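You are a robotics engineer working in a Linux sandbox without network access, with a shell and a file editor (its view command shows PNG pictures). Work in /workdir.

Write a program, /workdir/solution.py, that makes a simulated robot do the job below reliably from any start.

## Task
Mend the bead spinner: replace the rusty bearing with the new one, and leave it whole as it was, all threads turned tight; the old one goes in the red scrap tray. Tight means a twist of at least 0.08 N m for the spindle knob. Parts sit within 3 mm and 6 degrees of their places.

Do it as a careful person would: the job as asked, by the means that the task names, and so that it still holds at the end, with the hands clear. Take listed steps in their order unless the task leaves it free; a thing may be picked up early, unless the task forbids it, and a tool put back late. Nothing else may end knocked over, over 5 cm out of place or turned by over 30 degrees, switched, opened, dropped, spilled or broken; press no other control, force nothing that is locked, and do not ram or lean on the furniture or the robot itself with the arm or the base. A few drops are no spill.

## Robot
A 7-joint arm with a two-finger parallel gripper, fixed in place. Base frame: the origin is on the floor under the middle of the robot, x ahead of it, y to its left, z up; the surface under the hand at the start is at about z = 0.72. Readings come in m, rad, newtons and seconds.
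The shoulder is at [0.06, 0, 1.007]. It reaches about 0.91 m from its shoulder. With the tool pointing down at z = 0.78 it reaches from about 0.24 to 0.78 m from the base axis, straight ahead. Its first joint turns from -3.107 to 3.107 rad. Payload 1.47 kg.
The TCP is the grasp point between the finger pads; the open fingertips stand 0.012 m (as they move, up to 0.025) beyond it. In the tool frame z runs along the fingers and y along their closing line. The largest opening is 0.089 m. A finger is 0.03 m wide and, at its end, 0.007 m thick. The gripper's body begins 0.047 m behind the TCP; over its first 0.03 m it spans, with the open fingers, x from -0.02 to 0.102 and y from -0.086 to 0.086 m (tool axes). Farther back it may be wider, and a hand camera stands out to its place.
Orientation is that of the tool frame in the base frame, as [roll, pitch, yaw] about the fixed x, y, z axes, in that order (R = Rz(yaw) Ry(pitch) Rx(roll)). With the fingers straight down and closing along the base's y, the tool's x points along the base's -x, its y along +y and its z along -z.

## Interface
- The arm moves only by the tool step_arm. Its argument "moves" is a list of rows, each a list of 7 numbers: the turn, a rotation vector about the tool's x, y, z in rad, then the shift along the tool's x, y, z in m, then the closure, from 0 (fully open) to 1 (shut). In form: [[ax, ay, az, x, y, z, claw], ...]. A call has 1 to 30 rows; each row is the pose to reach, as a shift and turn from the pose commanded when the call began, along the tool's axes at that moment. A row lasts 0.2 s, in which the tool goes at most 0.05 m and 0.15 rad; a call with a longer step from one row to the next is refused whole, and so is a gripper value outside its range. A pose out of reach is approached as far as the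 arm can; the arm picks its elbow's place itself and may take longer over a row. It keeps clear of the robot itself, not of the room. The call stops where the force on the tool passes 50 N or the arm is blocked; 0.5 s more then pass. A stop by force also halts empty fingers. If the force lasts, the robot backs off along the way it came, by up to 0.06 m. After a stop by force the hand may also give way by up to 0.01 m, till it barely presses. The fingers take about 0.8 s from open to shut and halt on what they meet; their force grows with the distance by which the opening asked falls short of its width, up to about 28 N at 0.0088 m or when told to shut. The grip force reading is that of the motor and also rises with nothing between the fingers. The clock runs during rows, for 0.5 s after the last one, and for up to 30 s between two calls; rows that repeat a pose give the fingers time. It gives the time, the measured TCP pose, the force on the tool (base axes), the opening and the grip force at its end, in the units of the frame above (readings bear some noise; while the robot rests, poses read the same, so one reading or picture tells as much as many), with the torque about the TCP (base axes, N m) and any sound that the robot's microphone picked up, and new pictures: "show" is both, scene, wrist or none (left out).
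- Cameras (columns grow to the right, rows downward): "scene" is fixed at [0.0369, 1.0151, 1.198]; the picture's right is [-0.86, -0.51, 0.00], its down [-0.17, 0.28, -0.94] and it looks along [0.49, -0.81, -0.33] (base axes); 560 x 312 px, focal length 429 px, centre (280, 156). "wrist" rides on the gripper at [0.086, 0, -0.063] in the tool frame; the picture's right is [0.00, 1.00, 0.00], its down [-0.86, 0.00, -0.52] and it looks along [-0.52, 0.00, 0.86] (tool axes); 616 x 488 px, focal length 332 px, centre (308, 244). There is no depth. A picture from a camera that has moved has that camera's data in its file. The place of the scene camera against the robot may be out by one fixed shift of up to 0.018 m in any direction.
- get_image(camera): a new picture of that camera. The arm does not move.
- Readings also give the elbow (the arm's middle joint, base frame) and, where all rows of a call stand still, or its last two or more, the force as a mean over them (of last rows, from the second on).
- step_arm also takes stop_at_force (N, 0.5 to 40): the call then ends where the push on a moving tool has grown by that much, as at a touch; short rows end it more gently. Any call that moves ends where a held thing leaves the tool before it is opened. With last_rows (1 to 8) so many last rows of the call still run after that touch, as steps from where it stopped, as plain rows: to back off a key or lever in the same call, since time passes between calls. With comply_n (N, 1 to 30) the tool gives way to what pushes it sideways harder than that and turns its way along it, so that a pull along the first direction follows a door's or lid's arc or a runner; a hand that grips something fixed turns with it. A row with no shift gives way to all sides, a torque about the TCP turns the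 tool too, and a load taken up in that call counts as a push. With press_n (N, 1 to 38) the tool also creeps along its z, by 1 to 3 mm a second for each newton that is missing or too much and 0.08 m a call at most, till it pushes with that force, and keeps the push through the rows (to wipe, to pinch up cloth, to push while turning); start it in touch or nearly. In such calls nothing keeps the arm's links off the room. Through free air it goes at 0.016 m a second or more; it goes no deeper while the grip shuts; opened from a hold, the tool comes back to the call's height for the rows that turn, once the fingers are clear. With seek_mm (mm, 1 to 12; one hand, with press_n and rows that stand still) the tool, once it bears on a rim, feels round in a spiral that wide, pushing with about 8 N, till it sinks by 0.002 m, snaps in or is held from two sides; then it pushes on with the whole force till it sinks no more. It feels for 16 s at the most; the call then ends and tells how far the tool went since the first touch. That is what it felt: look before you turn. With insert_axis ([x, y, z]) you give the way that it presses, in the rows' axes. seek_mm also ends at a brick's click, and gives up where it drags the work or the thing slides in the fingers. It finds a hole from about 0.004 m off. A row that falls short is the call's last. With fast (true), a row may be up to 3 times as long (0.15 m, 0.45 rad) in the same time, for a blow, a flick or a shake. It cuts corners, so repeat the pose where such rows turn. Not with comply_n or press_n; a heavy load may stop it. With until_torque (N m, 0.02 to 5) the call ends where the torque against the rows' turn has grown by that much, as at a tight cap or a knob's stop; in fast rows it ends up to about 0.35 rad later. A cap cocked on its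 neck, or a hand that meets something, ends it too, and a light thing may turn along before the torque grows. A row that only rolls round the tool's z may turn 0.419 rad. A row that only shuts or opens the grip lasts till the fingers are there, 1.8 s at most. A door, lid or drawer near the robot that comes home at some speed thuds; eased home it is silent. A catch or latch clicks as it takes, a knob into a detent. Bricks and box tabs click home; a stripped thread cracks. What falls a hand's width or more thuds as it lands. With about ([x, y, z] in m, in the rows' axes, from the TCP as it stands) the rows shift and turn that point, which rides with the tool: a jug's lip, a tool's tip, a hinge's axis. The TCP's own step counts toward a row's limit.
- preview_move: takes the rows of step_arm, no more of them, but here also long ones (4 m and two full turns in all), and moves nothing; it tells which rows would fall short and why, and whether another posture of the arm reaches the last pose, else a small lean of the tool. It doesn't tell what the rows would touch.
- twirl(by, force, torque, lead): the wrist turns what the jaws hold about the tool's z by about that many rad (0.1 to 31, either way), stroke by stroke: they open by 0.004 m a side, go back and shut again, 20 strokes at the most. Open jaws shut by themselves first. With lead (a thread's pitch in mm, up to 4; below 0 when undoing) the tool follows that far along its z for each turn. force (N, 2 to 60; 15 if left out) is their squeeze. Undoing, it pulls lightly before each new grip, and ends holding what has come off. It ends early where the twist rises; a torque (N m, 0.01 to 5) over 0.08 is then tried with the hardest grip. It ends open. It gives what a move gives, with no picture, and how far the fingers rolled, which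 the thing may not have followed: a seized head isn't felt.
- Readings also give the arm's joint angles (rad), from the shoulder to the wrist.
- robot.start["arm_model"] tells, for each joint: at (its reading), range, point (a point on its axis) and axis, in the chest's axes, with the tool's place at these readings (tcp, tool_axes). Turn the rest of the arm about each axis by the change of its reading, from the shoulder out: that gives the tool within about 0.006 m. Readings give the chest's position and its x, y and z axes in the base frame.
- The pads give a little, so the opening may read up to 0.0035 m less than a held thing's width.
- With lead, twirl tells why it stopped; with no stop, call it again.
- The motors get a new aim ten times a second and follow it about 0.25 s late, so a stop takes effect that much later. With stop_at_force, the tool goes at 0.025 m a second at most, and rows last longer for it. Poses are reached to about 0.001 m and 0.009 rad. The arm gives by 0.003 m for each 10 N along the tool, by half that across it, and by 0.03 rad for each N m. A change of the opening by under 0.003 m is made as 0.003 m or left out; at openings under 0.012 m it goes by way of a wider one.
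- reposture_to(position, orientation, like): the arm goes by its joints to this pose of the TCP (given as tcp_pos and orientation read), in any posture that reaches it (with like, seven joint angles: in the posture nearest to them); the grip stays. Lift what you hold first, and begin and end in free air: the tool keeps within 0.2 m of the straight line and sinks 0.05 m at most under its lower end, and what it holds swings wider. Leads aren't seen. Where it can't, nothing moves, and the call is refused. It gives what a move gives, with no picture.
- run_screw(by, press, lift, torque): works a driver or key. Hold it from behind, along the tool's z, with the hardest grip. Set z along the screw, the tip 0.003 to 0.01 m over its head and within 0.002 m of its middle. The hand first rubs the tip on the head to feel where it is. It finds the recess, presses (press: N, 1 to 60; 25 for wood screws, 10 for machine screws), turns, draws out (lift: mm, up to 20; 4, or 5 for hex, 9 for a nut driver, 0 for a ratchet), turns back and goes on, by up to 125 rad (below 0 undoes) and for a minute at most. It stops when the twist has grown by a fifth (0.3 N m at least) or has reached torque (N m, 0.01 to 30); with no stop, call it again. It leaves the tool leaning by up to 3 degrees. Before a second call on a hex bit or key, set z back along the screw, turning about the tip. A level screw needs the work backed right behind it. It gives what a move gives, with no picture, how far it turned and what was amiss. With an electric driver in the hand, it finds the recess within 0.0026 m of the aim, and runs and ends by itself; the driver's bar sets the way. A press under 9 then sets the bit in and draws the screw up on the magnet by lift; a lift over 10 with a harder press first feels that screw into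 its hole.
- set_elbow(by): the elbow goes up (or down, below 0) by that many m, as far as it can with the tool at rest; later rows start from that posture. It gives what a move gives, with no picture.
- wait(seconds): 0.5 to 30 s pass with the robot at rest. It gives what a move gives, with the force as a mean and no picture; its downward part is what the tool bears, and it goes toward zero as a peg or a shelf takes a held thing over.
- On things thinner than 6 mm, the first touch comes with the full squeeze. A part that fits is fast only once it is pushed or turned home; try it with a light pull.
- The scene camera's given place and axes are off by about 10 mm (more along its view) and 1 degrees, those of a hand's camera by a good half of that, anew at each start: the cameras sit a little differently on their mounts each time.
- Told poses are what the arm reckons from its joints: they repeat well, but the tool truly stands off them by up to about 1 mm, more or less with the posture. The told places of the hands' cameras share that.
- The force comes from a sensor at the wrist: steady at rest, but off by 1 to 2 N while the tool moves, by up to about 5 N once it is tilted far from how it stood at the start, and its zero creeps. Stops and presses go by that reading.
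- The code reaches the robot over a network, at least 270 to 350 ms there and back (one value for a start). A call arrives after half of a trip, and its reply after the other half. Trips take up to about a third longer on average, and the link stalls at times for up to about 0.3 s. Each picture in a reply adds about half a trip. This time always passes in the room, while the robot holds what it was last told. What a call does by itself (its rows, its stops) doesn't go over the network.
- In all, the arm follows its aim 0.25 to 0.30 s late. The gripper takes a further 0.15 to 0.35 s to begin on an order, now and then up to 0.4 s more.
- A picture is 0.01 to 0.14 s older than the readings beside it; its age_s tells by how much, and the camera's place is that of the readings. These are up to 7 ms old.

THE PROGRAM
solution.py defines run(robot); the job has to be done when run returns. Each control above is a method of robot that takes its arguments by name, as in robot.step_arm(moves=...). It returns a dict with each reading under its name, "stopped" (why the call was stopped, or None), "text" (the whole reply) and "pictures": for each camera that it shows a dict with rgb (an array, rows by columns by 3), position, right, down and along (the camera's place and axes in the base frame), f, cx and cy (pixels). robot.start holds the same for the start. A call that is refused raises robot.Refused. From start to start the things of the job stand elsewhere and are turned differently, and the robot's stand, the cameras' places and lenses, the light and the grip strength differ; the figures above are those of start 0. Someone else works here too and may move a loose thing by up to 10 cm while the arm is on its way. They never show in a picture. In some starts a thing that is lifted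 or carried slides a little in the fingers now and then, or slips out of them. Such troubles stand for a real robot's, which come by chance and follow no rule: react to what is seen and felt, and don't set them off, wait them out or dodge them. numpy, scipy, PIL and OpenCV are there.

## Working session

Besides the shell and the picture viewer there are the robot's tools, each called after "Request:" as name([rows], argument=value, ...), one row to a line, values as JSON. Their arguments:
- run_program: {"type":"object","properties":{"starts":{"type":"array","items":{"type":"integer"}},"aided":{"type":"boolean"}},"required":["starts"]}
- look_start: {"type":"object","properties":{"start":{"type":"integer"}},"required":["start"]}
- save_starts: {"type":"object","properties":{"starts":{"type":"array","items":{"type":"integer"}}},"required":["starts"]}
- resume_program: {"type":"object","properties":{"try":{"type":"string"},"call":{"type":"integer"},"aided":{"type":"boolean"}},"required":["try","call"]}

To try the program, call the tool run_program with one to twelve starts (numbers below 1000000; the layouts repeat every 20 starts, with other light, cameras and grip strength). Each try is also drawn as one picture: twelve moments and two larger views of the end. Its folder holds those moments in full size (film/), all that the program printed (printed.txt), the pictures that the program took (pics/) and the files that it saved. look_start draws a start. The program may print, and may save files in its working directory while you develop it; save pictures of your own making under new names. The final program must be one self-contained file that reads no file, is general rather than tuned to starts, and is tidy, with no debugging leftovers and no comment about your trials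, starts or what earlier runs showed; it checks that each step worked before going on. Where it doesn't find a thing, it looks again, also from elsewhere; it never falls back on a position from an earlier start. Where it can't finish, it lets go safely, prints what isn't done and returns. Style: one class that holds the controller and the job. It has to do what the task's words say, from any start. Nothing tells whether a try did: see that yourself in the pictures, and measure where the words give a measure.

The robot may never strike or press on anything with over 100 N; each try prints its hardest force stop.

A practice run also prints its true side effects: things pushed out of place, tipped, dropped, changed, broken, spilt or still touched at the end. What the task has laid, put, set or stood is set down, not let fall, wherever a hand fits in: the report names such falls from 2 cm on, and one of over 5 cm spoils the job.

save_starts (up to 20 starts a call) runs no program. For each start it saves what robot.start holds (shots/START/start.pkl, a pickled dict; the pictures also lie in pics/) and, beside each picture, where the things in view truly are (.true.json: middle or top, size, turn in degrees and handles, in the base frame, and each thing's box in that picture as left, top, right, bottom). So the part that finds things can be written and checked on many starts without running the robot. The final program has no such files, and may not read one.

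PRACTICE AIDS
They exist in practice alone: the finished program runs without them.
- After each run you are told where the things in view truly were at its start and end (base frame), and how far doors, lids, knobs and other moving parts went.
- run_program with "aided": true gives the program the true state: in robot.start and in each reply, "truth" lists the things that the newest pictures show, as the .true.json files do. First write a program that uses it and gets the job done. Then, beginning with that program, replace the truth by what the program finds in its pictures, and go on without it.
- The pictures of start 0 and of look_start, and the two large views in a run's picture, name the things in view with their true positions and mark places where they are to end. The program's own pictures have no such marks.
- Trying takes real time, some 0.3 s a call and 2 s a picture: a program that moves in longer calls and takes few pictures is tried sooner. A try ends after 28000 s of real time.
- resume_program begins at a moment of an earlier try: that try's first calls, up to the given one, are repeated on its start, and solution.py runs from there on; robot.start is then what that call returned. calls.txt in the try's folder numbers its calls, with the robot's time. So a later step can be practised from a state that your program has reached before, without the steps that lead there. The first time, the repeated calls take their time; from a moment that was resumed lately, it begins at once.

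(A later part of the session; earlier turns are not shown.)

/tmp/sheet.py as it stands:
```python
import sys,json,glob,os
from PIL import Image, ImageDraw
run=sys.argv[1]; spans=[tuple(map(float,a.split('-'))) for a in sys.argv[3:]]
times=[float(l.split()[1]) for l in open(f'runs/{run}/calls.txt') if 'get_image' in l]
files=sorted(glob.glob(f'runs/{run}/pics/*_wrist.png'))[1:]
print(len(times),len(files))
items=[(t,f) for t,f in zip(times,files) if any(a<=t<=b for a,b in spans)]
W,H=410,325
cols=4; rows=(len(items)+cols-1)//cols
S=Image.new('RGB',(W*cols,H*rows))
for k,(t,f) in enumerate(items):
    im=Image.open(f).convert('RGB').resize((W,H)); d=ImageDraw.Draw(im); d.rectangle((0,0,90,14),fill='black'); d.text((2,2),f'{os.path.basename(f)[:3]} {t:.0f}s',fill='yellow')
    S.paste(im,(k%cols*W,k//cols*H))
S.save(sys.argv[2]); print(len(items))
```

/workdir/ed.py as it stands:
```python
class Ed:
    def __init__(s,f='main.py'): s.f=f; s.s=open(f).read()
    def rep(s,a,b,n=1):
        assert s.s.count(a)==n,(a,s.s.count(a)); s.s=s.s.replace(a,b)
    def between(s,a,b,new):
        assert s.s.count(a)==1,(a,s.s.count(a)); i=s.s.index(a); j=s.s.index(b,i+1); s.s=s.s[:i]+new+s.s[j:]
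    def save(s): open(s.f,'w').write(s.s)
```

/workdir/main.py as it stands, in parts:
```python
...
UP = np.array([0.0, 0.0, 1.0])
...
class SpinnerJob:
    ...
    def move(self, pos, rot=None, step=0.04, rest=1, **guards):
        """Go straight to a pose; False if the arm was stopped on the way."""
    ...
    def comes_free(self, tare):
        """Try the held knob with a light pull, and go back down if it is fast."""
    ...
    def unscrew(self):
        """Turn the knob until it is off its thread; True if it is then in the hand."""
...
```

View /workdir/runs/029_start102/film.png

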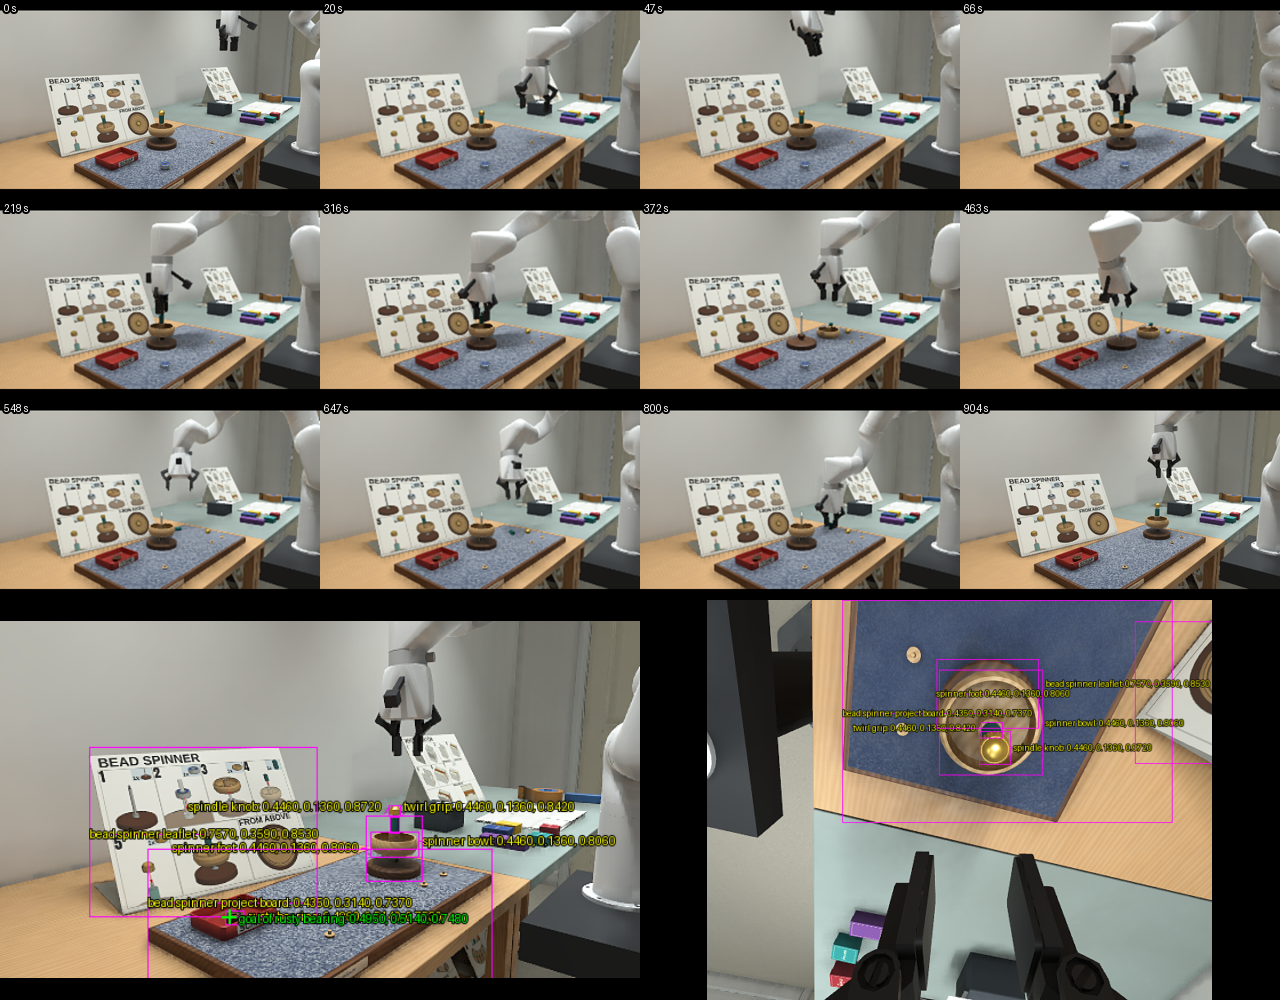

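```bash
cd /workdir; python3 /tmp/sheet.py 029_start102 /tmp/s102.png 820-890; awk '$2>844' runs/029_start102/calls.txt | awk '{printf "%s:%s%s ", $1,$2,substr($4,1,1)}'; echo; awk '$2>515 && $2<560' runs/029_start98/calls.txt | awk '{printf "%s:%s%s ", $1,$2,substr($4,1,1)}'; echo; grep -h -A7 "> start_thread" runs/023_start5[6-9]/full.txt | cut -c1-150 | head -20; echo; grep -h "comes_free" runs/02[0-3]*/full.txt runs/027*/full.txt | cut -c1-120 | sort -k4,4 | awk '{print}' | head -70
```

```text
76 76
8
331:845.1s 332:845.4g 333:847.3s 334:849.0s 335:850.8s 336:853.3s 337:856.5s 338:858.5s 339:860.3s 340:862.2s 341:864.2s 342:866.0s 343:868.4s 344:869.7s 345:870.1g 346:872.5s 347:876.5s 348:876.9g 349:879.5s 350:879.9g 351:883.9s 352:884.2g 353:887.1s 354:887.5g 355:892.2s 356:897.7s 357:899.4s 358:901.0s 359:903.4s 
187:516.1s 188:517.8s 189:519.9s 190:522.2s 191:525.2s 192:526.6s 193:526.9g 194:528.7s 195:530.6s 196:532.6s 197:535.1s 198:538.3s 199:540.3s 200:542.2s 201:544.1s 202:545.6s 203:548.1s 204:549.7s 205:552.2s 206:553.5s 207:554.9s 208:555.2g 209:556.7s 210:558.5s 
 538.0 #185  > start_thread
 538.0 #185   > over_tip knob
 544.4 #189    pic 29 detect foot 0.01 [0.4858 0.2627 0.7445] err [ 0.8 -1.3  0.5] cpu 0.0 q [ 0.1  0.2  0.5  2.  -0.1  1.  -0.9]
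 550.3 #192   stop stopped in row 6: the force on the tool changed by as much as was asked; the commanded pos z 0.8909 F [0.2, 0.3, 0.8]
 550.3 #192   > press
 552.8 #193    press {'comply_n': 1} [0. 0. 0.] [0.1, 0.5, 6.4]
 565.0 #199   comes_free False 0.3 [0.0, 0.1, -8.4] 0.8917
 567.4 #200  !! TRUE knob moved [0.485 0.26  0.873] -> [0.483 0.262 0.872] tilt 0 yaw 156.0
--
 553.5 #209  > start_thread
 553.5 #209   > over_tip knob
 559.9 #213    pic 38 detect foot 0.01 [0.4846 0.2632 0.7438] err [-0.4 -0.8 -0.2] cpu 0.0 q [-0.1  0.2  0.7  2.  -0.2  1.  -0.9]
 565.8 #216   stop stopped in row 6: the force on the tool changed by as much as was asked; the commanded pos z 0.8901 F [-0.6, 0.7, -0.4]
 565.8 #216   > press
 568.5 #217    press {'comply_n': 1} [0. 0. 0.] [0.8, 2.0, 3.1]
 578.9 #222   comes_free False -1.1 [1.2, 3.9, -2.0] 0.8902
 586.2 #227  pic 39 detect foot 0.01 [0.4847 0.2625 0.7438] err [-0.3 -1.5 -0.2] cpu 0.0 q [ 0.   0.2  0.5  2.  -0.1  1.  -0.9]
--
 537.9 #191  > start_thread
 537.9 #191   > over_tip knob

 293.1 #73  comes_free False -0.1 [-0.6, -0.1, -0.3] 0.8919
 538.4 #192   comes_free False -0.4 [1.3, 2.9, -2.7] 0.8909
 540.7 #192   comes_free False 0.1 [2.1, 2.8, -2.7] 0.891
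 549.6 #191   comes_free False -0.1 [3.3, 1.2, -3.2] 0.8908
 554.7 #193   comes_free False 0.1 [2.7, 2.5, -2.2] 0.8909
 555.6 #200   comes_free False -0.8 [4.0, 1.7, -2.1] 0.8905
 556.1 #194   comes_free False -0.4 [3.0, 0.1, -1.4] 0.8908
 557.8 #194   comes_free False 0.0 [1.8, 2.4, -2.3] 0.8908
 560.3 #200   comes_free False -0.3 [0.6, 3.1, -2.2] 0.8899
 560.9 #200   comes_free False 0.3 [1.0, 2.6, -1.3] 0.8911
 561.4 #201   comes_free False -0.3 [2.7, 2.6, -1.6] 0.8903
 562.0 #193   comes_free False -0.7 [1.7, 4.0, -2.5] 0.8912
 563.1 #200   comes_free False -0.1 [2.6, 3.7, -1.2] 0.8899
 563.1 #207   comes_free False -0.7 [2.8, -1.6, -3.1] 0.8901
 563.3 #205   comes_free False -0.1 [2.2, 2.8, -1.6] 0.8905
 565.0 #199   comes_free False 0.3 [0.0, 0.1, -8.4] 0.8917
 565.4 #205   comes_free False -0.2 [2.3, 1.1, -2.9] 0.8904
 565.5 #209   comes_free False 0.1 [1.9, 1.7, -3.3] 0.8916
 568.0 #195   comes_free False -0.5 [3.2, 2.0, -2.1] 0.8904
 572.5 #197   comes_free False -0.3 [3.1, 1.6, -2.0] 0.8907
 573.5 #203   comes_free False -0.5 [1.8, 3.7, -2.0] 0.8902
 578.9 #222   comes_free False -1.1 [1.2, 3.9, -2.0] 0.8902
 593.3 #200   comes_free False -1.2 [1.1, -3.8, -1.7] 0.8912
 610.8 #217   comes_free False -0.4 [2.4, -1.3, -3.3] 0.8914
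 625.7 #238   comes_free False -0.3 [2.4, 2.9, -2.8] 0.8895
 667.4 #267   comes_free False -0.5 [1.8, 2.2, -3.4] 0.8939
 699.1 #270   comes_free False -0.3 [3.2, 2.1, -2.9] 0.8904
 707.2 #284   comes_free False -1.6 [1.7, 1.2, -4.3] 0.8919
 851.7 #358   comes_free False -0.1 [2.7, -1.1, -3.1] 0.8916
 864.4 #338   comes_free False -0.6 [-0.3, 4.4, -1.5] 0.8907
 880.6 #356   comes_free False -0.4 [1.0, 2.9, -0.2] 0.8915
 902.4 #377   comes_free False -1.0 [2.8, -0.2, -2.9] 0.8899
 973.1 #420   comes_free False -0.9 [1.5, 3.5, -3.1] 0.8901
```

View /tmp/s102.png

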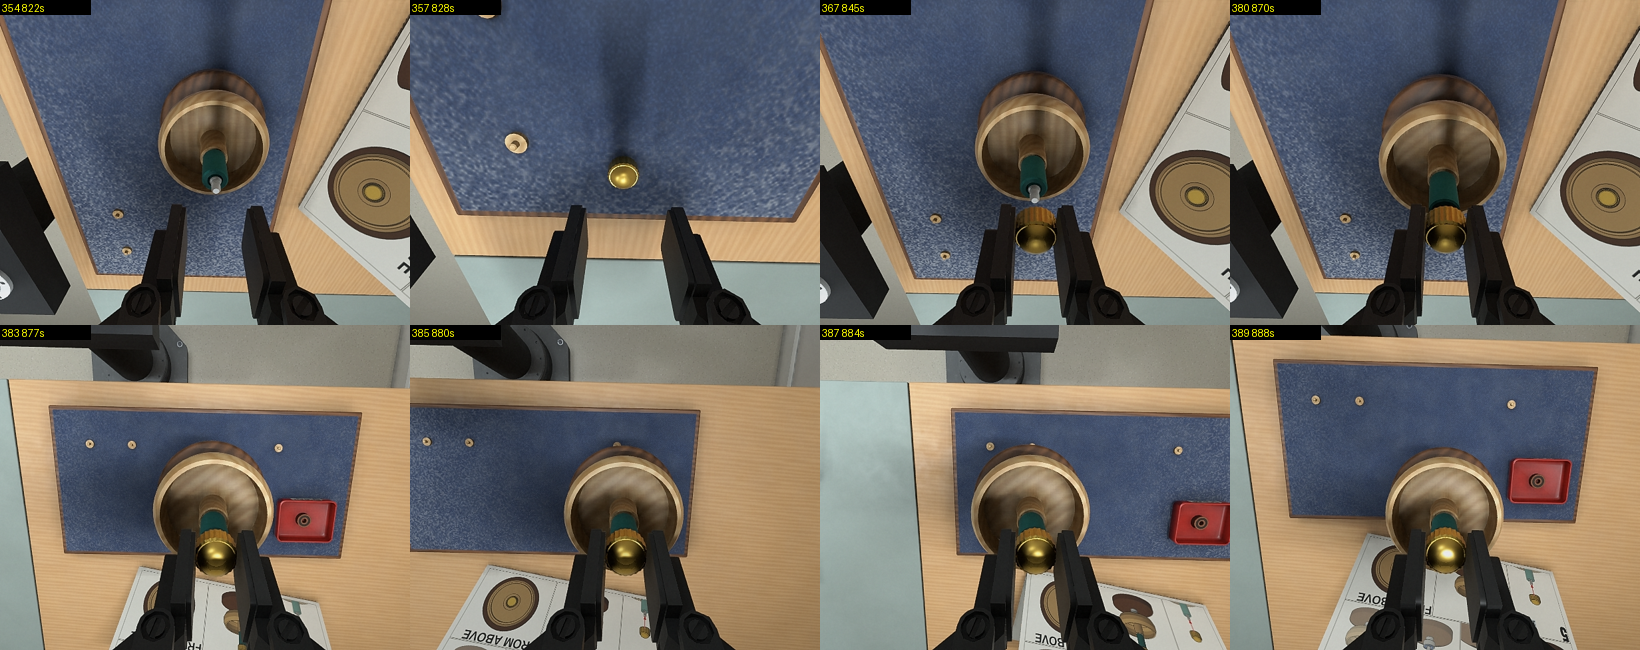

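```bash
cd /workdir
cat > solution.py <<'E'
def run(robot):
    r = robot.start
    print('start', r['tcp_pos'], r['ft_force'], r['grip_width'], r.get('stopped'))
    for k in range(8):
        rows = [[0, 0, 0, 0, 0, -z, 1.0] for z in (0.00075, 0.0015, 0.0015, 0.0015, 0.0015)]
        r = robot.step_arm(moves=rows, show='wrist')
        print(k, r['tcp_pos'], r['ft_force'], r['grip_width'], r.get('stopped'), [(o['name'], o['centre'][2]) for o in r.get('truth', []) if 'centre' in o and o['name'] in ('spindle knob', 'spinner foot')])
E
python3 - <<'E'
import re,glob,collections
c=collections.Counter()
for f in sorted(glob.glob('/workdir/runs/02[0-7]*/full.txt')):
    t=open(f).read()
    for m in re.finditer(r'#(\d+) +press \{.comply_n.: 1\}[^\n]*\n(?:[^\n]*!![^\n]*\n)*[^\n#]*#(\d+) +comes_free (\w+)',t):
        c[(int(m[2])-int(m[1])-2,m[3])]+=1
print(c)
E
```

```text
Counter({(3, 'False'): 22, (4, 'False'): 10})
```

Request:
resume_program(try="029_start102", call=337, aided=true)

```text
start 102: the program ran to its end; ended at 873 s after 8 calls; force stops 0; side effects: spinner knob is still touched; picture: runs/030_start102/film.png
truly, at the start (base frame, m): new bearing middle [0.355, 0.454, 0.753], turned -90.0 degrees; spinner bowl middle [0.485, 0.314, 0.806], turned -90.0 degrees; twirl grip middle [0.485, 0.314, 0.842], turned -90.0 degrees; spindle knob middle [0.485, 0.314, 0.867], turned -90.0 degrees; red scrap tray top [0.495, 0.514, 0.748], turned 90.0 degrees
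truly, at the end (base frame, m): spinner bowl middle [0.483, 0.314, 0.811], turned -86.0 degrees; twirl grip middle [0.483, 0.314, 0.847], turned 124.0 degrees; spindle knob middle [0.483, 0.313, 0.877], turned 164.0 degrees; rusty bearing middle [0.496, 0.514, 0.753], turned -64.0 degrees; red scrap tray top [0.495, 0.514, 0.748], turned 90.0 degrees; spinner foot middle [0.483, 0.314, 0.811], turned -90.0 degrees; bead spinner project board middle [0.435, 0.314, 0.737], turned -90.0 degrees; red scrap tray middle [0.495, 0.514, 0.756], turned -90.0 degrees; bead spinner leaflet middle [0.757, 0.359, 0.853], turned -102.0 degrees
start [0.4846, 0.314, 0.8922] [0.7, -1.4, 3.5] 0.0216 None
0 [0.4846, 0.314, 0.8922] [1.2, -0.5, 1.7] 0.0216 None [('spindle knob', 0.872), ('spinner foot', 0.806)]
1 [0.4846, 0.314, 0.8922] [2.9, 0.0, 0.4] 0.0216 None [('spindle knob', 0.872), ('spinner foot', 0.806)]
2 [0.4844, 0.314, 0.8922] [4.3, 0.9, -3.0] 0.0216 None [('spindle knob', 0.872), ('spinner foot', 0.806)]
3 [0.4839, 0.314, 0.8928] [4.1, 0.8, -3.6] 0.0216 None [('spindle knob', 0.872), ('spinner foot', 0.806)]
4 [0.4834, 0.3136, 0.8931] [3.2, 1.7, -5.6] 0.0216 None [('spindle knob', 0.873), ('spinner foot', 0.806)]
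5 [0.4828, 0.3132, 0.8941] [0.2, 0.2, -10.8] 0.0216 None [('spindle knob', 0.874), ('spinner foot', 0.808)]
6 [0.4831, 0.3135, 0.8962] [0.3, 0.2, -10.9] 0.0216 None [('spindle knob', 0.876), ('spinner foot', 0.809)]
7 [0.483, 0.3135, 0.8979] [0.3, 0.3, -10.8] 0.0216 None [('spindle knob', 0.877), ('spinner foot', 0.811)]
```

```bash
cd /workdir; cp main.py solution.py; cat > p.py <<'E'
from ed import Ed
e=Ed()
e.between('''    def comes_free(self''','''    def unscrew(self''','''    def comes_free(self, tare):
        """Try the held knob with a light pull, well beyond the arm's give, and go back down if it is fast."""
        for _ in range(9):
            self.move(self.pos + 0.0015 * UP, step=0.001, rest=3)
            if self.reply["ft_force"][2] < tare - 2.5:
                self.move(self.pos - 0.0025 * UP, step=0.001)
                return False
        return True

''')
e.save()
E
python3 p.py; diff main_029.py main.py
python3 /tmp/sheet.py 029_start100 /tmp/s100.png 517-518 540-541 555-556 617-618 633-634 690-691 706-707 750-751 765-766 781-782 794-795 805-806 820-821 880-881 895-896 912-913;  python3 /tmp/sheet.py 029_start102 /tmp/s102.png 503-504 518-519 528-529 548-549 609-610 629-630 687-688 707-708 761-762 793-794 428-431
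```

```text
724,725c724,725
<         """Try the held knob with a light pull, and go back down if it is fast."""
<         for _ in range(4):
---
>         """Try the held knob with a light pull, well beyond the arm's give, and go back down if it is fast."""
>         for _ in range(9):
728c728
<                 self.move(self.pos - 0.0012 * UP, step=0.001)
---
>                 self.move(self.pos - 0.0025 * UP, step=0.001)
91 91
16
76 76
12
```

View /tmp/s100.png

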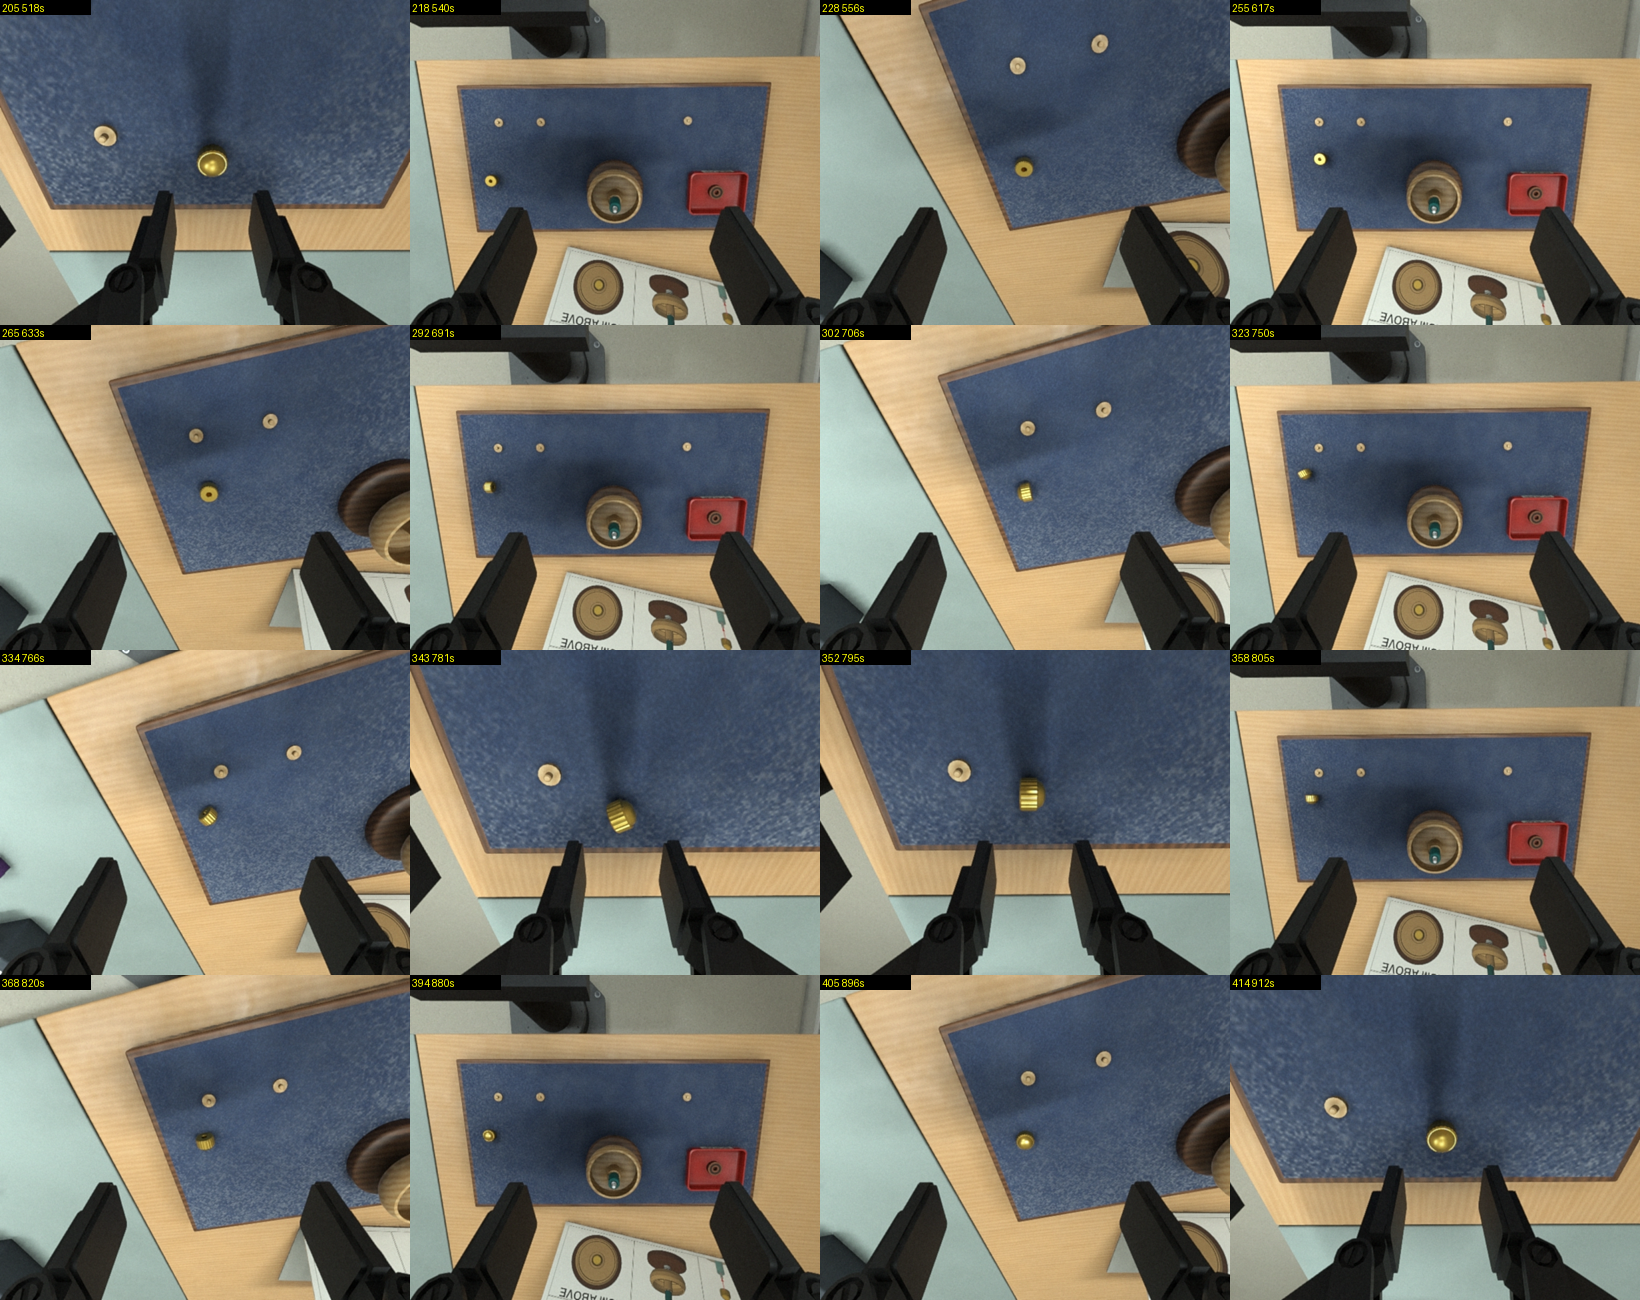

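View /tmp/s102.png

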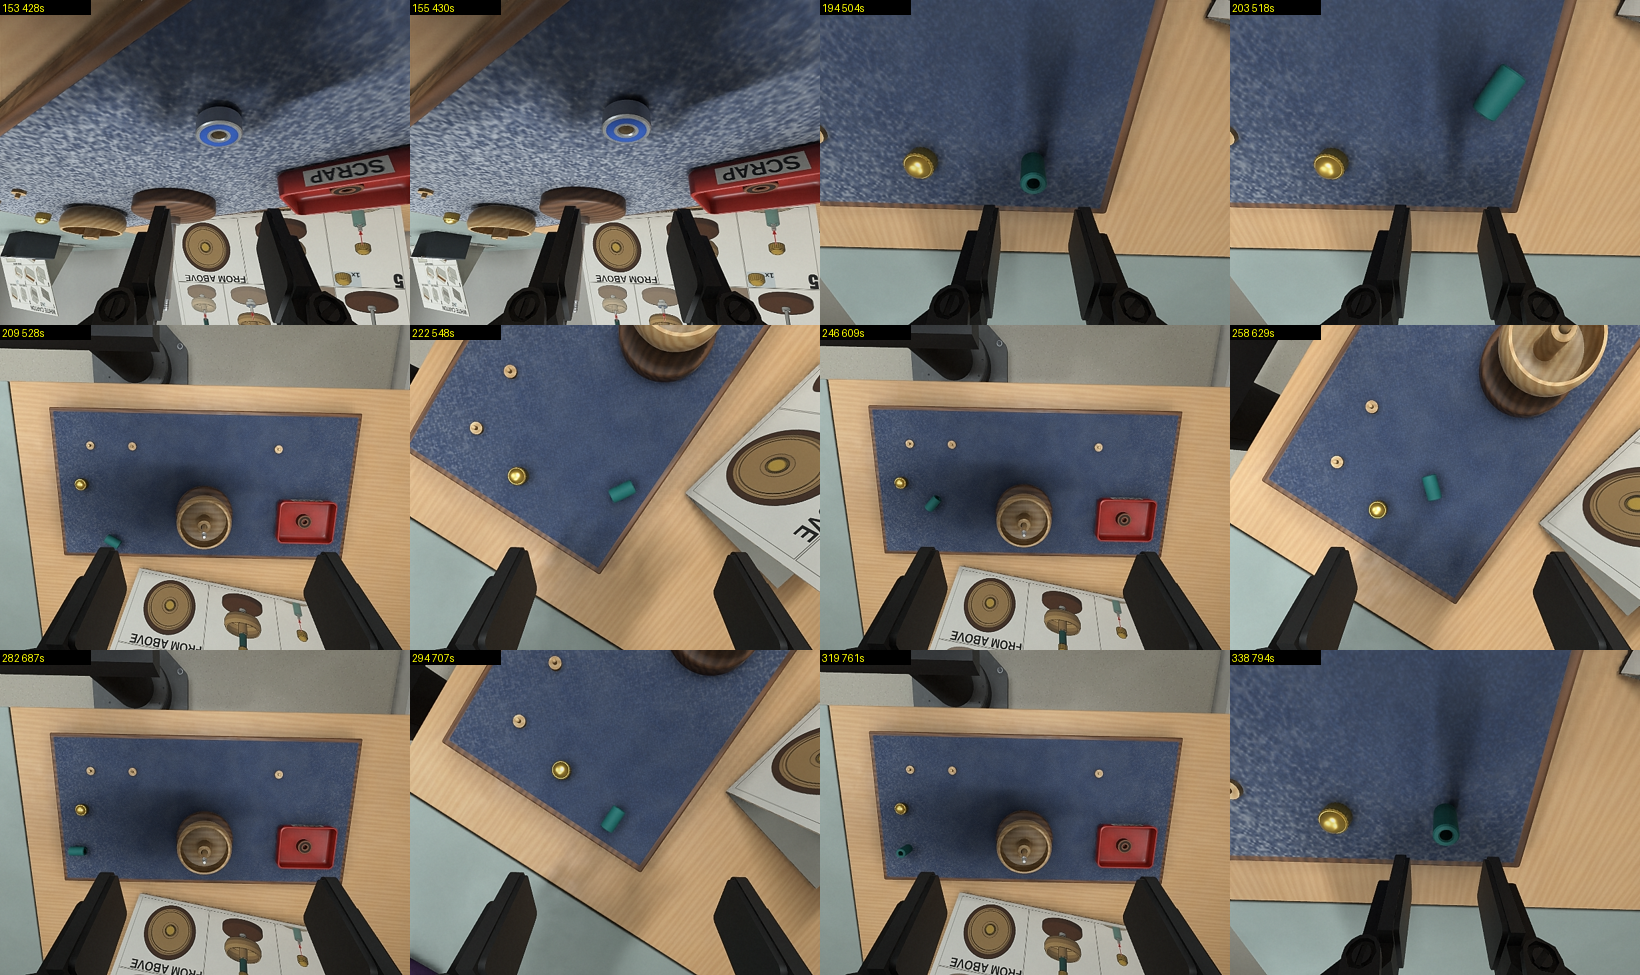

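```bash
cd /workdir; cp main.py solution.py; cp main.py main_031.py; python3 -c "import solution"; awk 'length>120' solution.py
```

```text
(no output)
```

Request:
run_program(starts=[104,105,106,107,108,109,110,111,112,113,114,115])

```text
start 104: the program ran to its end; ended at 745 s after 241 calls; force stops 0; side effects: none; picture: runs/031_start104/film.png
truly, at the start (base frame, m): new bearing middle [0.355, 0.354, 0.753], turned -90.0 degrees; spinner bowl middle [0.485, 0.214, 0.806], turned -90.0 degrees; twirl grip middle [0.485, 0.214, 0.842], turned -90.0 degrees; spindle knob middle [0.485, 0.214, 0.867], turned -90.0 degrees; red scrap tray top [0.495, 0.414, 0.748], turned 90.0 degrees; red scrap tray middle [0.495, 0.414, 0.756], turned -90.0 degrees; bead spinner project board middle [0.435, 0.214, 0.737], turned -90.0 degrees
truly, at the end (base frame, m): spinner bowl middle [0.485, 0.214, 0.806], turned -90.0 degrees; twirl grip middle [0.485, 0.214, 0.842], turned -90.0 degrees; spindle knob middle [0.485, 0.214, 0.867], turned -93.0 degrees; rusty bearing middle [0.496, 0.416, 0.753], turned -59.0 degrees; red scrap tray top [0.495, 0.414, 0.748], turned 90.0 degrees; spinner foot middle [0.485, 0.214, 0.806], turned -90.0 degrees; bead spinner project board middle [0.435, 0.214, 0.737], turned -90.0 degrees; red scrap tray middle [0.495, 0.414, 0.756], turned -90.0 degrees; bead spinner leaflet middle [0.726, 0.315, 0.853], turned -87.0 degrees
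The spinner is mended.

start 105: the program ran to its end; ended at 728 s after 241 calls; force stops 0; side effects: none; picture: runs/031_start105/film.png
truly, at the start (base frame, m): new bearing middle [0.355, 0.354, 0.753], turned -90.0 degrees; spinner bowl middle [0.485, 0.214, 0.806], turned -90.0 degrees; twirl grip middle [0.485, 0.214, 0.842], turned -90.0 degrees; spindle knob middle [0.485, 0.214, 0.867], turned -90.0 degrees; red scrap tray top [0.495, 0.414, 0.748], turned 90.0 degrees
truly, at the end (base frame, m): spinner bowl middle [0.485, 0.214, 0.806], turned -93.0 degrees; twirl grip middle [0.485, 0.214, 0.842], turned -90.0 degrees; spindle knob middle [0.485, 0.214, 0.867], turned -91.0 degrees; rusty bearing middle [0.494, 0.416, 0.753], turned -60.0 degrees; red scrap tray top [0.495, 0.414, 0.748], turned 90.0 degrees; spinner foot middle [0.485, 0.214, 0.806], turned -90.0 degrees; bead spinner project board middle [0.435, 0.214, 0.737], turned -90.0 degrees; bead spinner leaflet middle [0.74, 0.184, 0.853], turned -99.0 degrees; red scrap tray middle [0.495, 0.414, 0.756], turned -90.0 degrees
The spinner is mended.

start 106: the program ran to its end; ended at 743 s after 243 calls; force stops 0; side effects: none; picture: runs/031_start106/film.png
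truly, at the start (base frame, m): new bearing middle [0.355, 0.404, 0.753], turned -90.0 degrees; spinner bowl middle [0.485, 0.264, 0.806], turned -90.0 degrees; twirl grip middle [0.485, 0.264, 0.842], turned -90.0 degrees; spindle knob middle [0.485, 0.264, 0.867], turned -90.0 degrees; red scrap tray top [0.495, 0.464, 0.748], turned 90.0 degrees; spinner foot middle [0.485, 0.264, 0.806], turned -90.0 degrees; bead spinner project board middle [0.435, 0.264, 0.737], turned -90.0 degrees
truly, at the end (base frame, m): spinner bowl middle [0.485, 0.264, 0.806], turned -90.0 degrees; twirl grip middle [0.485, 0.264, 0.842], turned -90.0 degrees; spindle knob middle [0.485, 0.264, 0.867], turned -70.0 degrees; rusty bearing middle [0.494, 0.464, 0.753], turned -81.0 degrees; red scrap tray top [0.495, 0.464, 0.748], turned 90.0 degrees; spinner foot middle [0.485, 0.264, 0.806], turned -90.0 degrees; bead spinner project board middle [0.435, 0.264, 0.737], turned -90.0 degrees; bead spinner leaflet middle [0.737, 0.306, 0.853], turned -97.0 degrees; red scrap tray middle [0.495, 0.464, 0.756], turned -90.0 degrees
The spinner is mended.

start 107: the program ran to its end; ended at 736 s after 234 calls; force stops 0; side effects: none; picture: runs/031_start107/film.png
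truly, at the start (base frame, m): new bearing middle [0.355, 0.454, 0.753], turned -90.0 degrees; spinner bowl middle [0.485, 0.314, 0.806], turned -90.0 degrees; twirl grip middle [0.485, 0.314, 0.842], turned -90.0 degrees; spindle knob middle [0.485, 0.314, 0.867], turned -90.0 degrees; red scrap tray top [0.495, 0.514, 0.748], turned 90.0 degrees; spinner foot middle [0.485, 0.314, 0.806], turned -90.0 degrees; bead spinner project board middle [0.435, 0.314, 0.737], turned -90.0 degrees; red scrap tray middle [0.495, 0.514, 0.756], turned -90.0 degrees
truly, at the end (base frame, m): spinner bowl middle [0.485, 0.314, 0.806], turned -90.0 degrees; twirl grip middle [0.485, 0.314, 0.842], turned -91.0 degrees; spindle knob middle [0.485, 0.314, 0.867], turned -51.0 degrees; rusty bearing middle [0.495, 0.515, 0.753], turned -77.0 degrees; red scrap tray top [0.495, 0.514, 0.748], turned 90.0 degrees; spinner foot middle [0.485, 0.314, 0.806], turned -91.0 degrees; bead spinner project board middle [0.435, 0.314, 0.737], turned -90.0 degrees; red scrap tray middle [0.495, 0.514, 0.756], turned -90.0 degrees; bead spinner leaflet middle [0.773, 0.415, 0.853], turned -96.0 degrees
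The spinner is mended.

start 108: the program ran to its end; ended at 811 s after 276 calls; force stops 0; side effects: none; picture: runs/031_start108/film.png
truly, at the start (base frame, m): new bearing middle [0.355, 0.404, 0.753], turned -90.0 degrees; spinner bowl middle [0.485, 0.264, 0.806], turned -90.0 degrees; twirl grip middle [0.485, 0.264, 0.842], turned -90.0 degrees; spindle knob middle [0.485, 0.264, 0.867], turned -90.0 degrees; red scrap tray top [0.495, 0.464, 0.748], turned 90.0 degrees
truly, at the end (base frame, m): spinner bowl middle [0.485, 0.263, 0.806], turned -90.0 degrees; twirl grip middle [0.485, 0.263, 0.842], turned -91.0 degrees; spindle knob middle [0.485, 0.263, 0.867], turned -71.0 degrees; rusty bearing middle [0.497, 0.464, 0.753], turned -86.0 degrees; red scrap tray top [0.495, 0.464, 0.748], turned 90.0 degrees; spinner foot middle [0.485, 0.263, 0.806], turned -90.0 degrees; bead spinner project board middle [0.435, 0.264, 0.737], turned -90.0 degrees; red scrap tray middle [0.495, 0.464, 0.756], turned -90.0 degrees; bead spinner leaflet middle [0.747, 0.261, 0.853], turned -95.0 degrees
The spinner is mended.

start 109: the program ran to its end; ended at 755 s after 259 calls; force stops 0; side effects: none; picture: runs/031_start109/film.png
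truly, at the start (base frame, m): new bearing middle [0.405, 0.404, 0.753], turned -90.0 degrees; spinner bowl middle [0.535, 0.264, 0.806], turned -90.0 degrees; twirl grip middle [0.535, 0.264, 0.842], turned -90.0 degrees; spindle knob middle [0.535, 0.264, 0.867], turned -90.0 degrees; red scrap tray top [0.545, 0.464, 0.748], turned 90.0 degrees; spinner foot middle [0.535, 0.264, 0.806], turned -90.0 degrees; bead spinner project board middle [0.485, 0.264, 0.737], turned -90.0 degrees
truly, at the end (base frame, m): spinner bowl middle [0.536, 0.266, 0.806], turned -125.0 degrees; twirl grip middle [0.536, 0.266, 0.842], turned -91.0 degrees; spindle knob middle [0.536, 0.266, 0.867], turned 142.0 degrees; rusty bearing middle [0.549, 0.463, 0.753], turned -71.0 degrees; red scrap tray top [0.545, 0.464, 0.748], turned 90.0 degrees; spinner foot middle [0.536, 0.266, 0.806], turned -91.0 degrees; bead spinner project board middle [0.485, 0.264, 0.737], turned -90.0 degrees; red scrap tray middle [0.545, 0.464, 0.756], turned -90.0 degrees; bead spinner leaflet middle [0.792, 0.331, 0.853], turned -89.0 degrees
The spinner is mended.

start 110: the program ran to its end; ended at 743 s after 232 calls; force stops 0; side effects: none; picture: runs/031_start110/film.png
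truly, at the start (base frame, m): new bearing middle [0.305, 0.304, 0.753], turned -90.0 degrees; spinner bowl middle [0.435, 0.164, 0.806], turned -90.0 degrees; twirl grip middle [0.435, 0.164, 0.842], turned -90.0 degrees; spindle knob middle [0.435, 0.164, 0.867], turned -90.0 degrees; red scrap tray top [0.445, 0.364, 0.748], turned 90.0 degrees; spinner foot middle [0.435, 0.164, 0.806], turned -90.0 degrees; bead spinner project board middle [0.385, 0.164, 0.737], turned -90.0 degrees; red scrap tray middle [0.445, 0.364, 0.756], turned -90.0 degrees; bead spinner leaflet middle [0.692, 0.242, 0.853], turned -89.0 degrees
truly, at the end (base frame, m): spinner bowl middle [0.435, 0.163, 0.806], turned -90.0 degrees; twirl grip middle [0.435, 0.164, 0.842], turned -90.0 degrees; spindle knob middle [0.435, 0.164, 0.867], turned -85.0 degrees; rusty bearing middle [0.445, 0.365, 0.753], turned -58.0 degrees; red scrap tray top [0.445, 0.364, 0.748], turned 90.0 degrees; spinner foot middle [0.435, 0.164, 0.806], turned -90.0 degrees; bead spinner project board middle [0.385, 0.164, 0.737], turned -90.0 degrees; red scrap tray middle [0.445, 0.364, 0.756], turned -90.0 degrees; bead spinner leaflet middle [0.692, 0.242, 0.853], turned -89.0 degrees
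The spinner is mended.

start 111: the program ran to its end; ended at 730 s after 243 calls; force stops 0; side effects: none; picture: runs/031_start111/film.png
truly, at the start (base frame, m): new bearing middle [0.305, 0.304, 0.753], turned -90.0 degrees; spinner bowl middle [0.435, 0.164, 0.806], turned -90.0 degrees; twirl grip middle [0.435, 0.164, 0.842], turned -90.0 degrees; spindle knob middle [0.435, 0.164, 0.867], turned -90.0 degrees; red scrap tray top [0.445, 0.364, 0.748], turned 90.0 degrees; red scrap tray middle [0.445, 0.364, 0.756], turned -90.0 degrees
truly, at the end (base frame, m): spinner bowl middle [0.434, 0.163, 0.806], turned -91.0 degrees; twirl grip middle [0.435, 0.163, 0.842], turned -91.0 degrees; spindle knob middle [0.435, 0.163, 0.867], turned -94.0 degrees; rusty bearing middle [0.444, 0.365, 0.753], turned -58.0 degrees; red scrap tray top [0.445, 0.364, 0.748], turned 90.0 degrees; spinner foot middle [0.435, 0.163, 0.806], turned -91.0 degrees; bead spinner project board middle [0.385, 0.164, 0.737], turned -90.0 degrees; red scrap tray middle [0.445, 0.364, 0.756], turned -90.0 degrees; bead spinner leaflet middle [0.698, 0.157, 0.853], turned -86.0 degrees
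The spinner is mended.

start 112: the program ran to its end; ended at 789 s after 272 calls; force stops 0; side effects: none; picture: runs/031_start112/film.png
truly, at the start (base frame, m): new bearing middle [0.405, 0.454, 0.753], turned -90.0 degrees; spinner bowl middle [0.535, 0.314, 0.806], turned -90.0 degrees; twirl grip middle [0.535, 0.314, 0.842], turned -90.0 degrees; spindle knob middle [0.535, 0.314, 0.867], turned -90.0 degrees; red scrap tray top [0.545, 0.514, 0.748], turned 90.0 degrees
truly, at the end (base frame, m): spinner bowl middle [0.535, 0.314, 0.806], turned -90.0 degrees; twirl grip middle [0.534, 0.314, 0.842], turned -91.0 degrees; spindle knob middle [0.534, 0.314, 0.867], turned 166.0 degrees; rusty bearing middle [0.544, 0.514, 0.753], turned -20.0 degrees; red scrap tray top [0.545, 0.514, 0.748], turned 90.0 degrees; spinner foot middle [0.534, 0.314, 0.806], turned -90.0 degrees; bead spinner project board middle [0.485, 0.314, 0.737], turned -90.0 degrees; bead spinner leaflet middle [0.781, 0.302, 0.853], turned -91.0 degrees; red scrap tray middle [0.545, 0.514, 0.756], turned -90.0 degrees
The spinner is mended.

start 113: the program ran to its end; ended at 736 s after 245 calls; force stops 0; side effects: none; picture: runs/031_start113/film.png
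truly, at the start (base frame, m): new bearing middle [0.355, 0.404, 0.753], turned -90.0 degrees; spinner bowl middle [0.485, 0.264, 0.806], turned -90.0 degrees; twirl grip middle [0.485, 0.264, 0.842], turned -90.0 degrees; spindle knob middle [0.485, 0.264, 0.867], turned -90.0 degrees; red scrap tray top [0.495, 0.464, 0.748], turned 90.0 degrees; spinner foot middle [0.485, 0.264, 0.806], turned -90.0 degrees; bead spinner project board middle [0.435, 0.264, 0.737], turned -90.0 degrees
truly, at the end (base frame, m): spinner bowl middle [0.484, 0.263, 0.806], turned -91.0 degrees; twirl grip middle [0.484, 0.263, 0.842], turned -90.0 degrees; spindle knob middle [0.484, 0.263, 0.867], turned -70.0 degrees; rusty bearing middle [0.493, 0.465, 0.753], turned -84.0 degrees; red scrap tray top [0.495, 0.464, 0.748], turned 90.0 degrees; spinner foot middle [0.484, 0.263, 0.806], turned -91.0 degrees; bead spinner project board middle [0.435, 0.264, 0.737], turned -90.0 degrees; bead spinner leaflet middle [0.743, 0.277, 0.853], turned -90.0 degrees; red scrap tray middle [0.495, 0.464, 0.756], turned -90.0 degrees
The spinner is mended.

start 114: the program ran to its end; ended at 722 s after 237 calls; force stops 0; side effects: none; picture: runs/031_start114/film.png
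truly, at the start (base frame, m): new bearing middle [0.305, 0.304, 0.753], turned -90.0 degrees; spinner bowl middle [0.435, 0.164, 0.806], turned -90.0 degrees; twirl grip middle [0.435, 0.164, 0.842], turned -90.0 degrees; spindle knob middle [0.435, 0.164, 0.867], turned -90.0 degrees; red scrap tray top [0.445, 0.364, 0.748], turned 90.0 degrees; red scrap tray middle [0.445, 0.364, 0.756], turned -90.0 degrees; spinner foot middle [0.435, 0.164, 0.806], turned -90.0 degrees; bead spinner project board middle [0.385, 0.164, 0.737], turned -90.0 degrees
truly, at the end (base frame, m): spinner bowl middle [0.435, 0.163, 0.806], turned -91.0 degrees; twirl grip middle [0.434, 0.164, 0.842], turned -90.0 degrees; spindle knob middle [0.435, 0.164, 0.867], turned -93.0 degrees; rusty bearing middle [0.446, 0.365, 0.753], turned -58.0 degrees; red scrap tray top [0.445, 0.364, 0.748], turned 90.0 degrees; spinner foot middle [0.435, 0.164, 0.806], turned -90.0 degrees; bead spinner project board middle [0.385, 0.164, 0.737], turned -90.0 degrees; red scrap tray middle [0.445, 0.364, 0.756], turned -90.0 degrees; bead spinner leaflet middle [0.717, 0.296, 0.853], turned -104.0 degrees
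The spinner is mended.

start 115: the program ran to its end; ended at 720 s after 231 calls; force stops 0; side effects: none; picture: runs/031_start115/film.png
truly, at the start (base frame, m): new bearing middle [0.355, 0.404, 0.753], turned -90.0 degrees; spinner bowl middle [0.485, 0.264, 0.806], turned -90.0 degrees; twirl grip middle [0.485, 0.264, 0.842], turned -90.0 degrees; spindle knob middle [0.485, 0.264, 0.867], turned -90.0 degrees; red scrap tray top [0.495, 0.464, 0.748], turned 90.0 degrees
truly, at the end (base frame, m): spinner bowl middle [0.484, 0.264, 0.806], turned -92.0 degrees; twirl grip middle [0.485, 0.264, 0.842], turned -90.0 degrees; spindle knob middle [0.485, 0.264, 0.867], turned -72.0 degrees; rusty bearing middle [0.497, 0.464, 0.753], turned -76.0 degrees; red scrap tray top [0.495, 0.464, 0.748], turned 90.0 degrees; spinner foot middle [0.485, 0.264, 0.806], turned -90.0 degrees; bead spinner project board middle [0.435, 0.264, 0.737], turned -90.0 degrees; bead spinner leaflet middle [0.733, 0.273, 0.853], turned -84.0 degrees; red scrap tray middle [0.495, 0.464, 0.756], turned -90.0 degrees
The spinner is mended.
```

```bash
cd /workdir; cmp main.py solution.py && echo same; for s in 108 109 112; do echo "== $s"; awk '{t=$4; sub("step_arm","s",t); sub("get_image","I",t); sub("reposture_to","R",t); sub("twirl","T",t); printf "%s", t; if (t!="s") printf "(%d) ", $2} END {print ""}' runs/031_start$s/calls.txt; cat runs/031_start$s/printed.txt; done
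```

```text
same
== 108
I(0) R(3) sI(5) sI(9) sI(13) sI(15) sI(19) sI(22) sI(25) ssssssR(41) sI(44) R(45) sI(47) R(49) sI(51) ssI(56) ssssT(136) ssssI(143) ssssT(225) ssssI(233) ssssT(274) sssssssssssI(299) ssssssssssssssI(331) sssssssssssssI(365) sssssssI(386) ssssssssssI(405) sssI(412) sssI(419) sssssssssR(440) sI(442) sI(445) sI(448) sI(451) sI(454) sI(458) sI(462) sI(465) sI(469) ssI(474) sssI(481) ssssssssI(498) sssssssI(516) ssI(521) sssssssI(536) sssssI(550) ssI(556) ssssssssI(573) sssssssI(588) ssI(593) ssssssssI(610) ssssssssssssssI(639) ssssT(709) ssssI(717) ssssT(783) ssssI(791) sssssssssssss
The spinner is mended.
== 109
I(0) R(2) sI(4) sI(8) sI(12) sI(14) sI(18) sI(21) sI(24) ssssssR(40) sI(42) R(43) sI(45) R(47) sI(48) ssI(54) ssssT(134) sssssI(143) ssssT(215) sssssI(223) ssssT(265) sssssssssssI(288) ssssssssssssssI(320) ssssssssssssssI(354) sssssssI(375) sssssssssI(392) ssI(397) sssI(404) ssssssssI(421) ssssssssI(446) ssI(450) sssI(456) ssssssssI(473) sssssssssI(492) ssI(498) ssssssssI(515) sssssssI(529) ssI(534) ssssssssI(551) ssssssssssssssI(578) ssssT(648) ssssI(657) ssssT(723) ssssI(730) ssssssssssssssssssss
The spinner is mended.
== 112
I(0) R(2) sI(4) sI(8) sI(12) sI(15) sI(19) sI(22) sI(24) ssssssR(40) sI(42) R(43) sI(45) R(46) sI(48) ssI(54) ssssT(132) sssssI(141) ssssT(212) sssssI(220) ssssT(261) ssssssssssI(284) ssssssssssssssI(316) ssssssssssssssI(350) sssssssI(371) ssssssssssI(390) sssI(398) sssI(405) sssssssssR(425) sI(427) sI(430) sI(433) sI(436) sI(438) sI(443) sI(446) sI(450) sI(453) ssI(458) sssI(465) ssssssssI(482) sssssI(497) ssI(502) ssssssssI(518) sssssI(532) ssI(537) ssssssssI(554) sssssI(566) ssI(571) ssssssssI(588) ssssssssssssssI(615) ssssT(684) ssssI(692) ssssT(767) ssssI(774) ssssssssss
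The spinner is mended.
```

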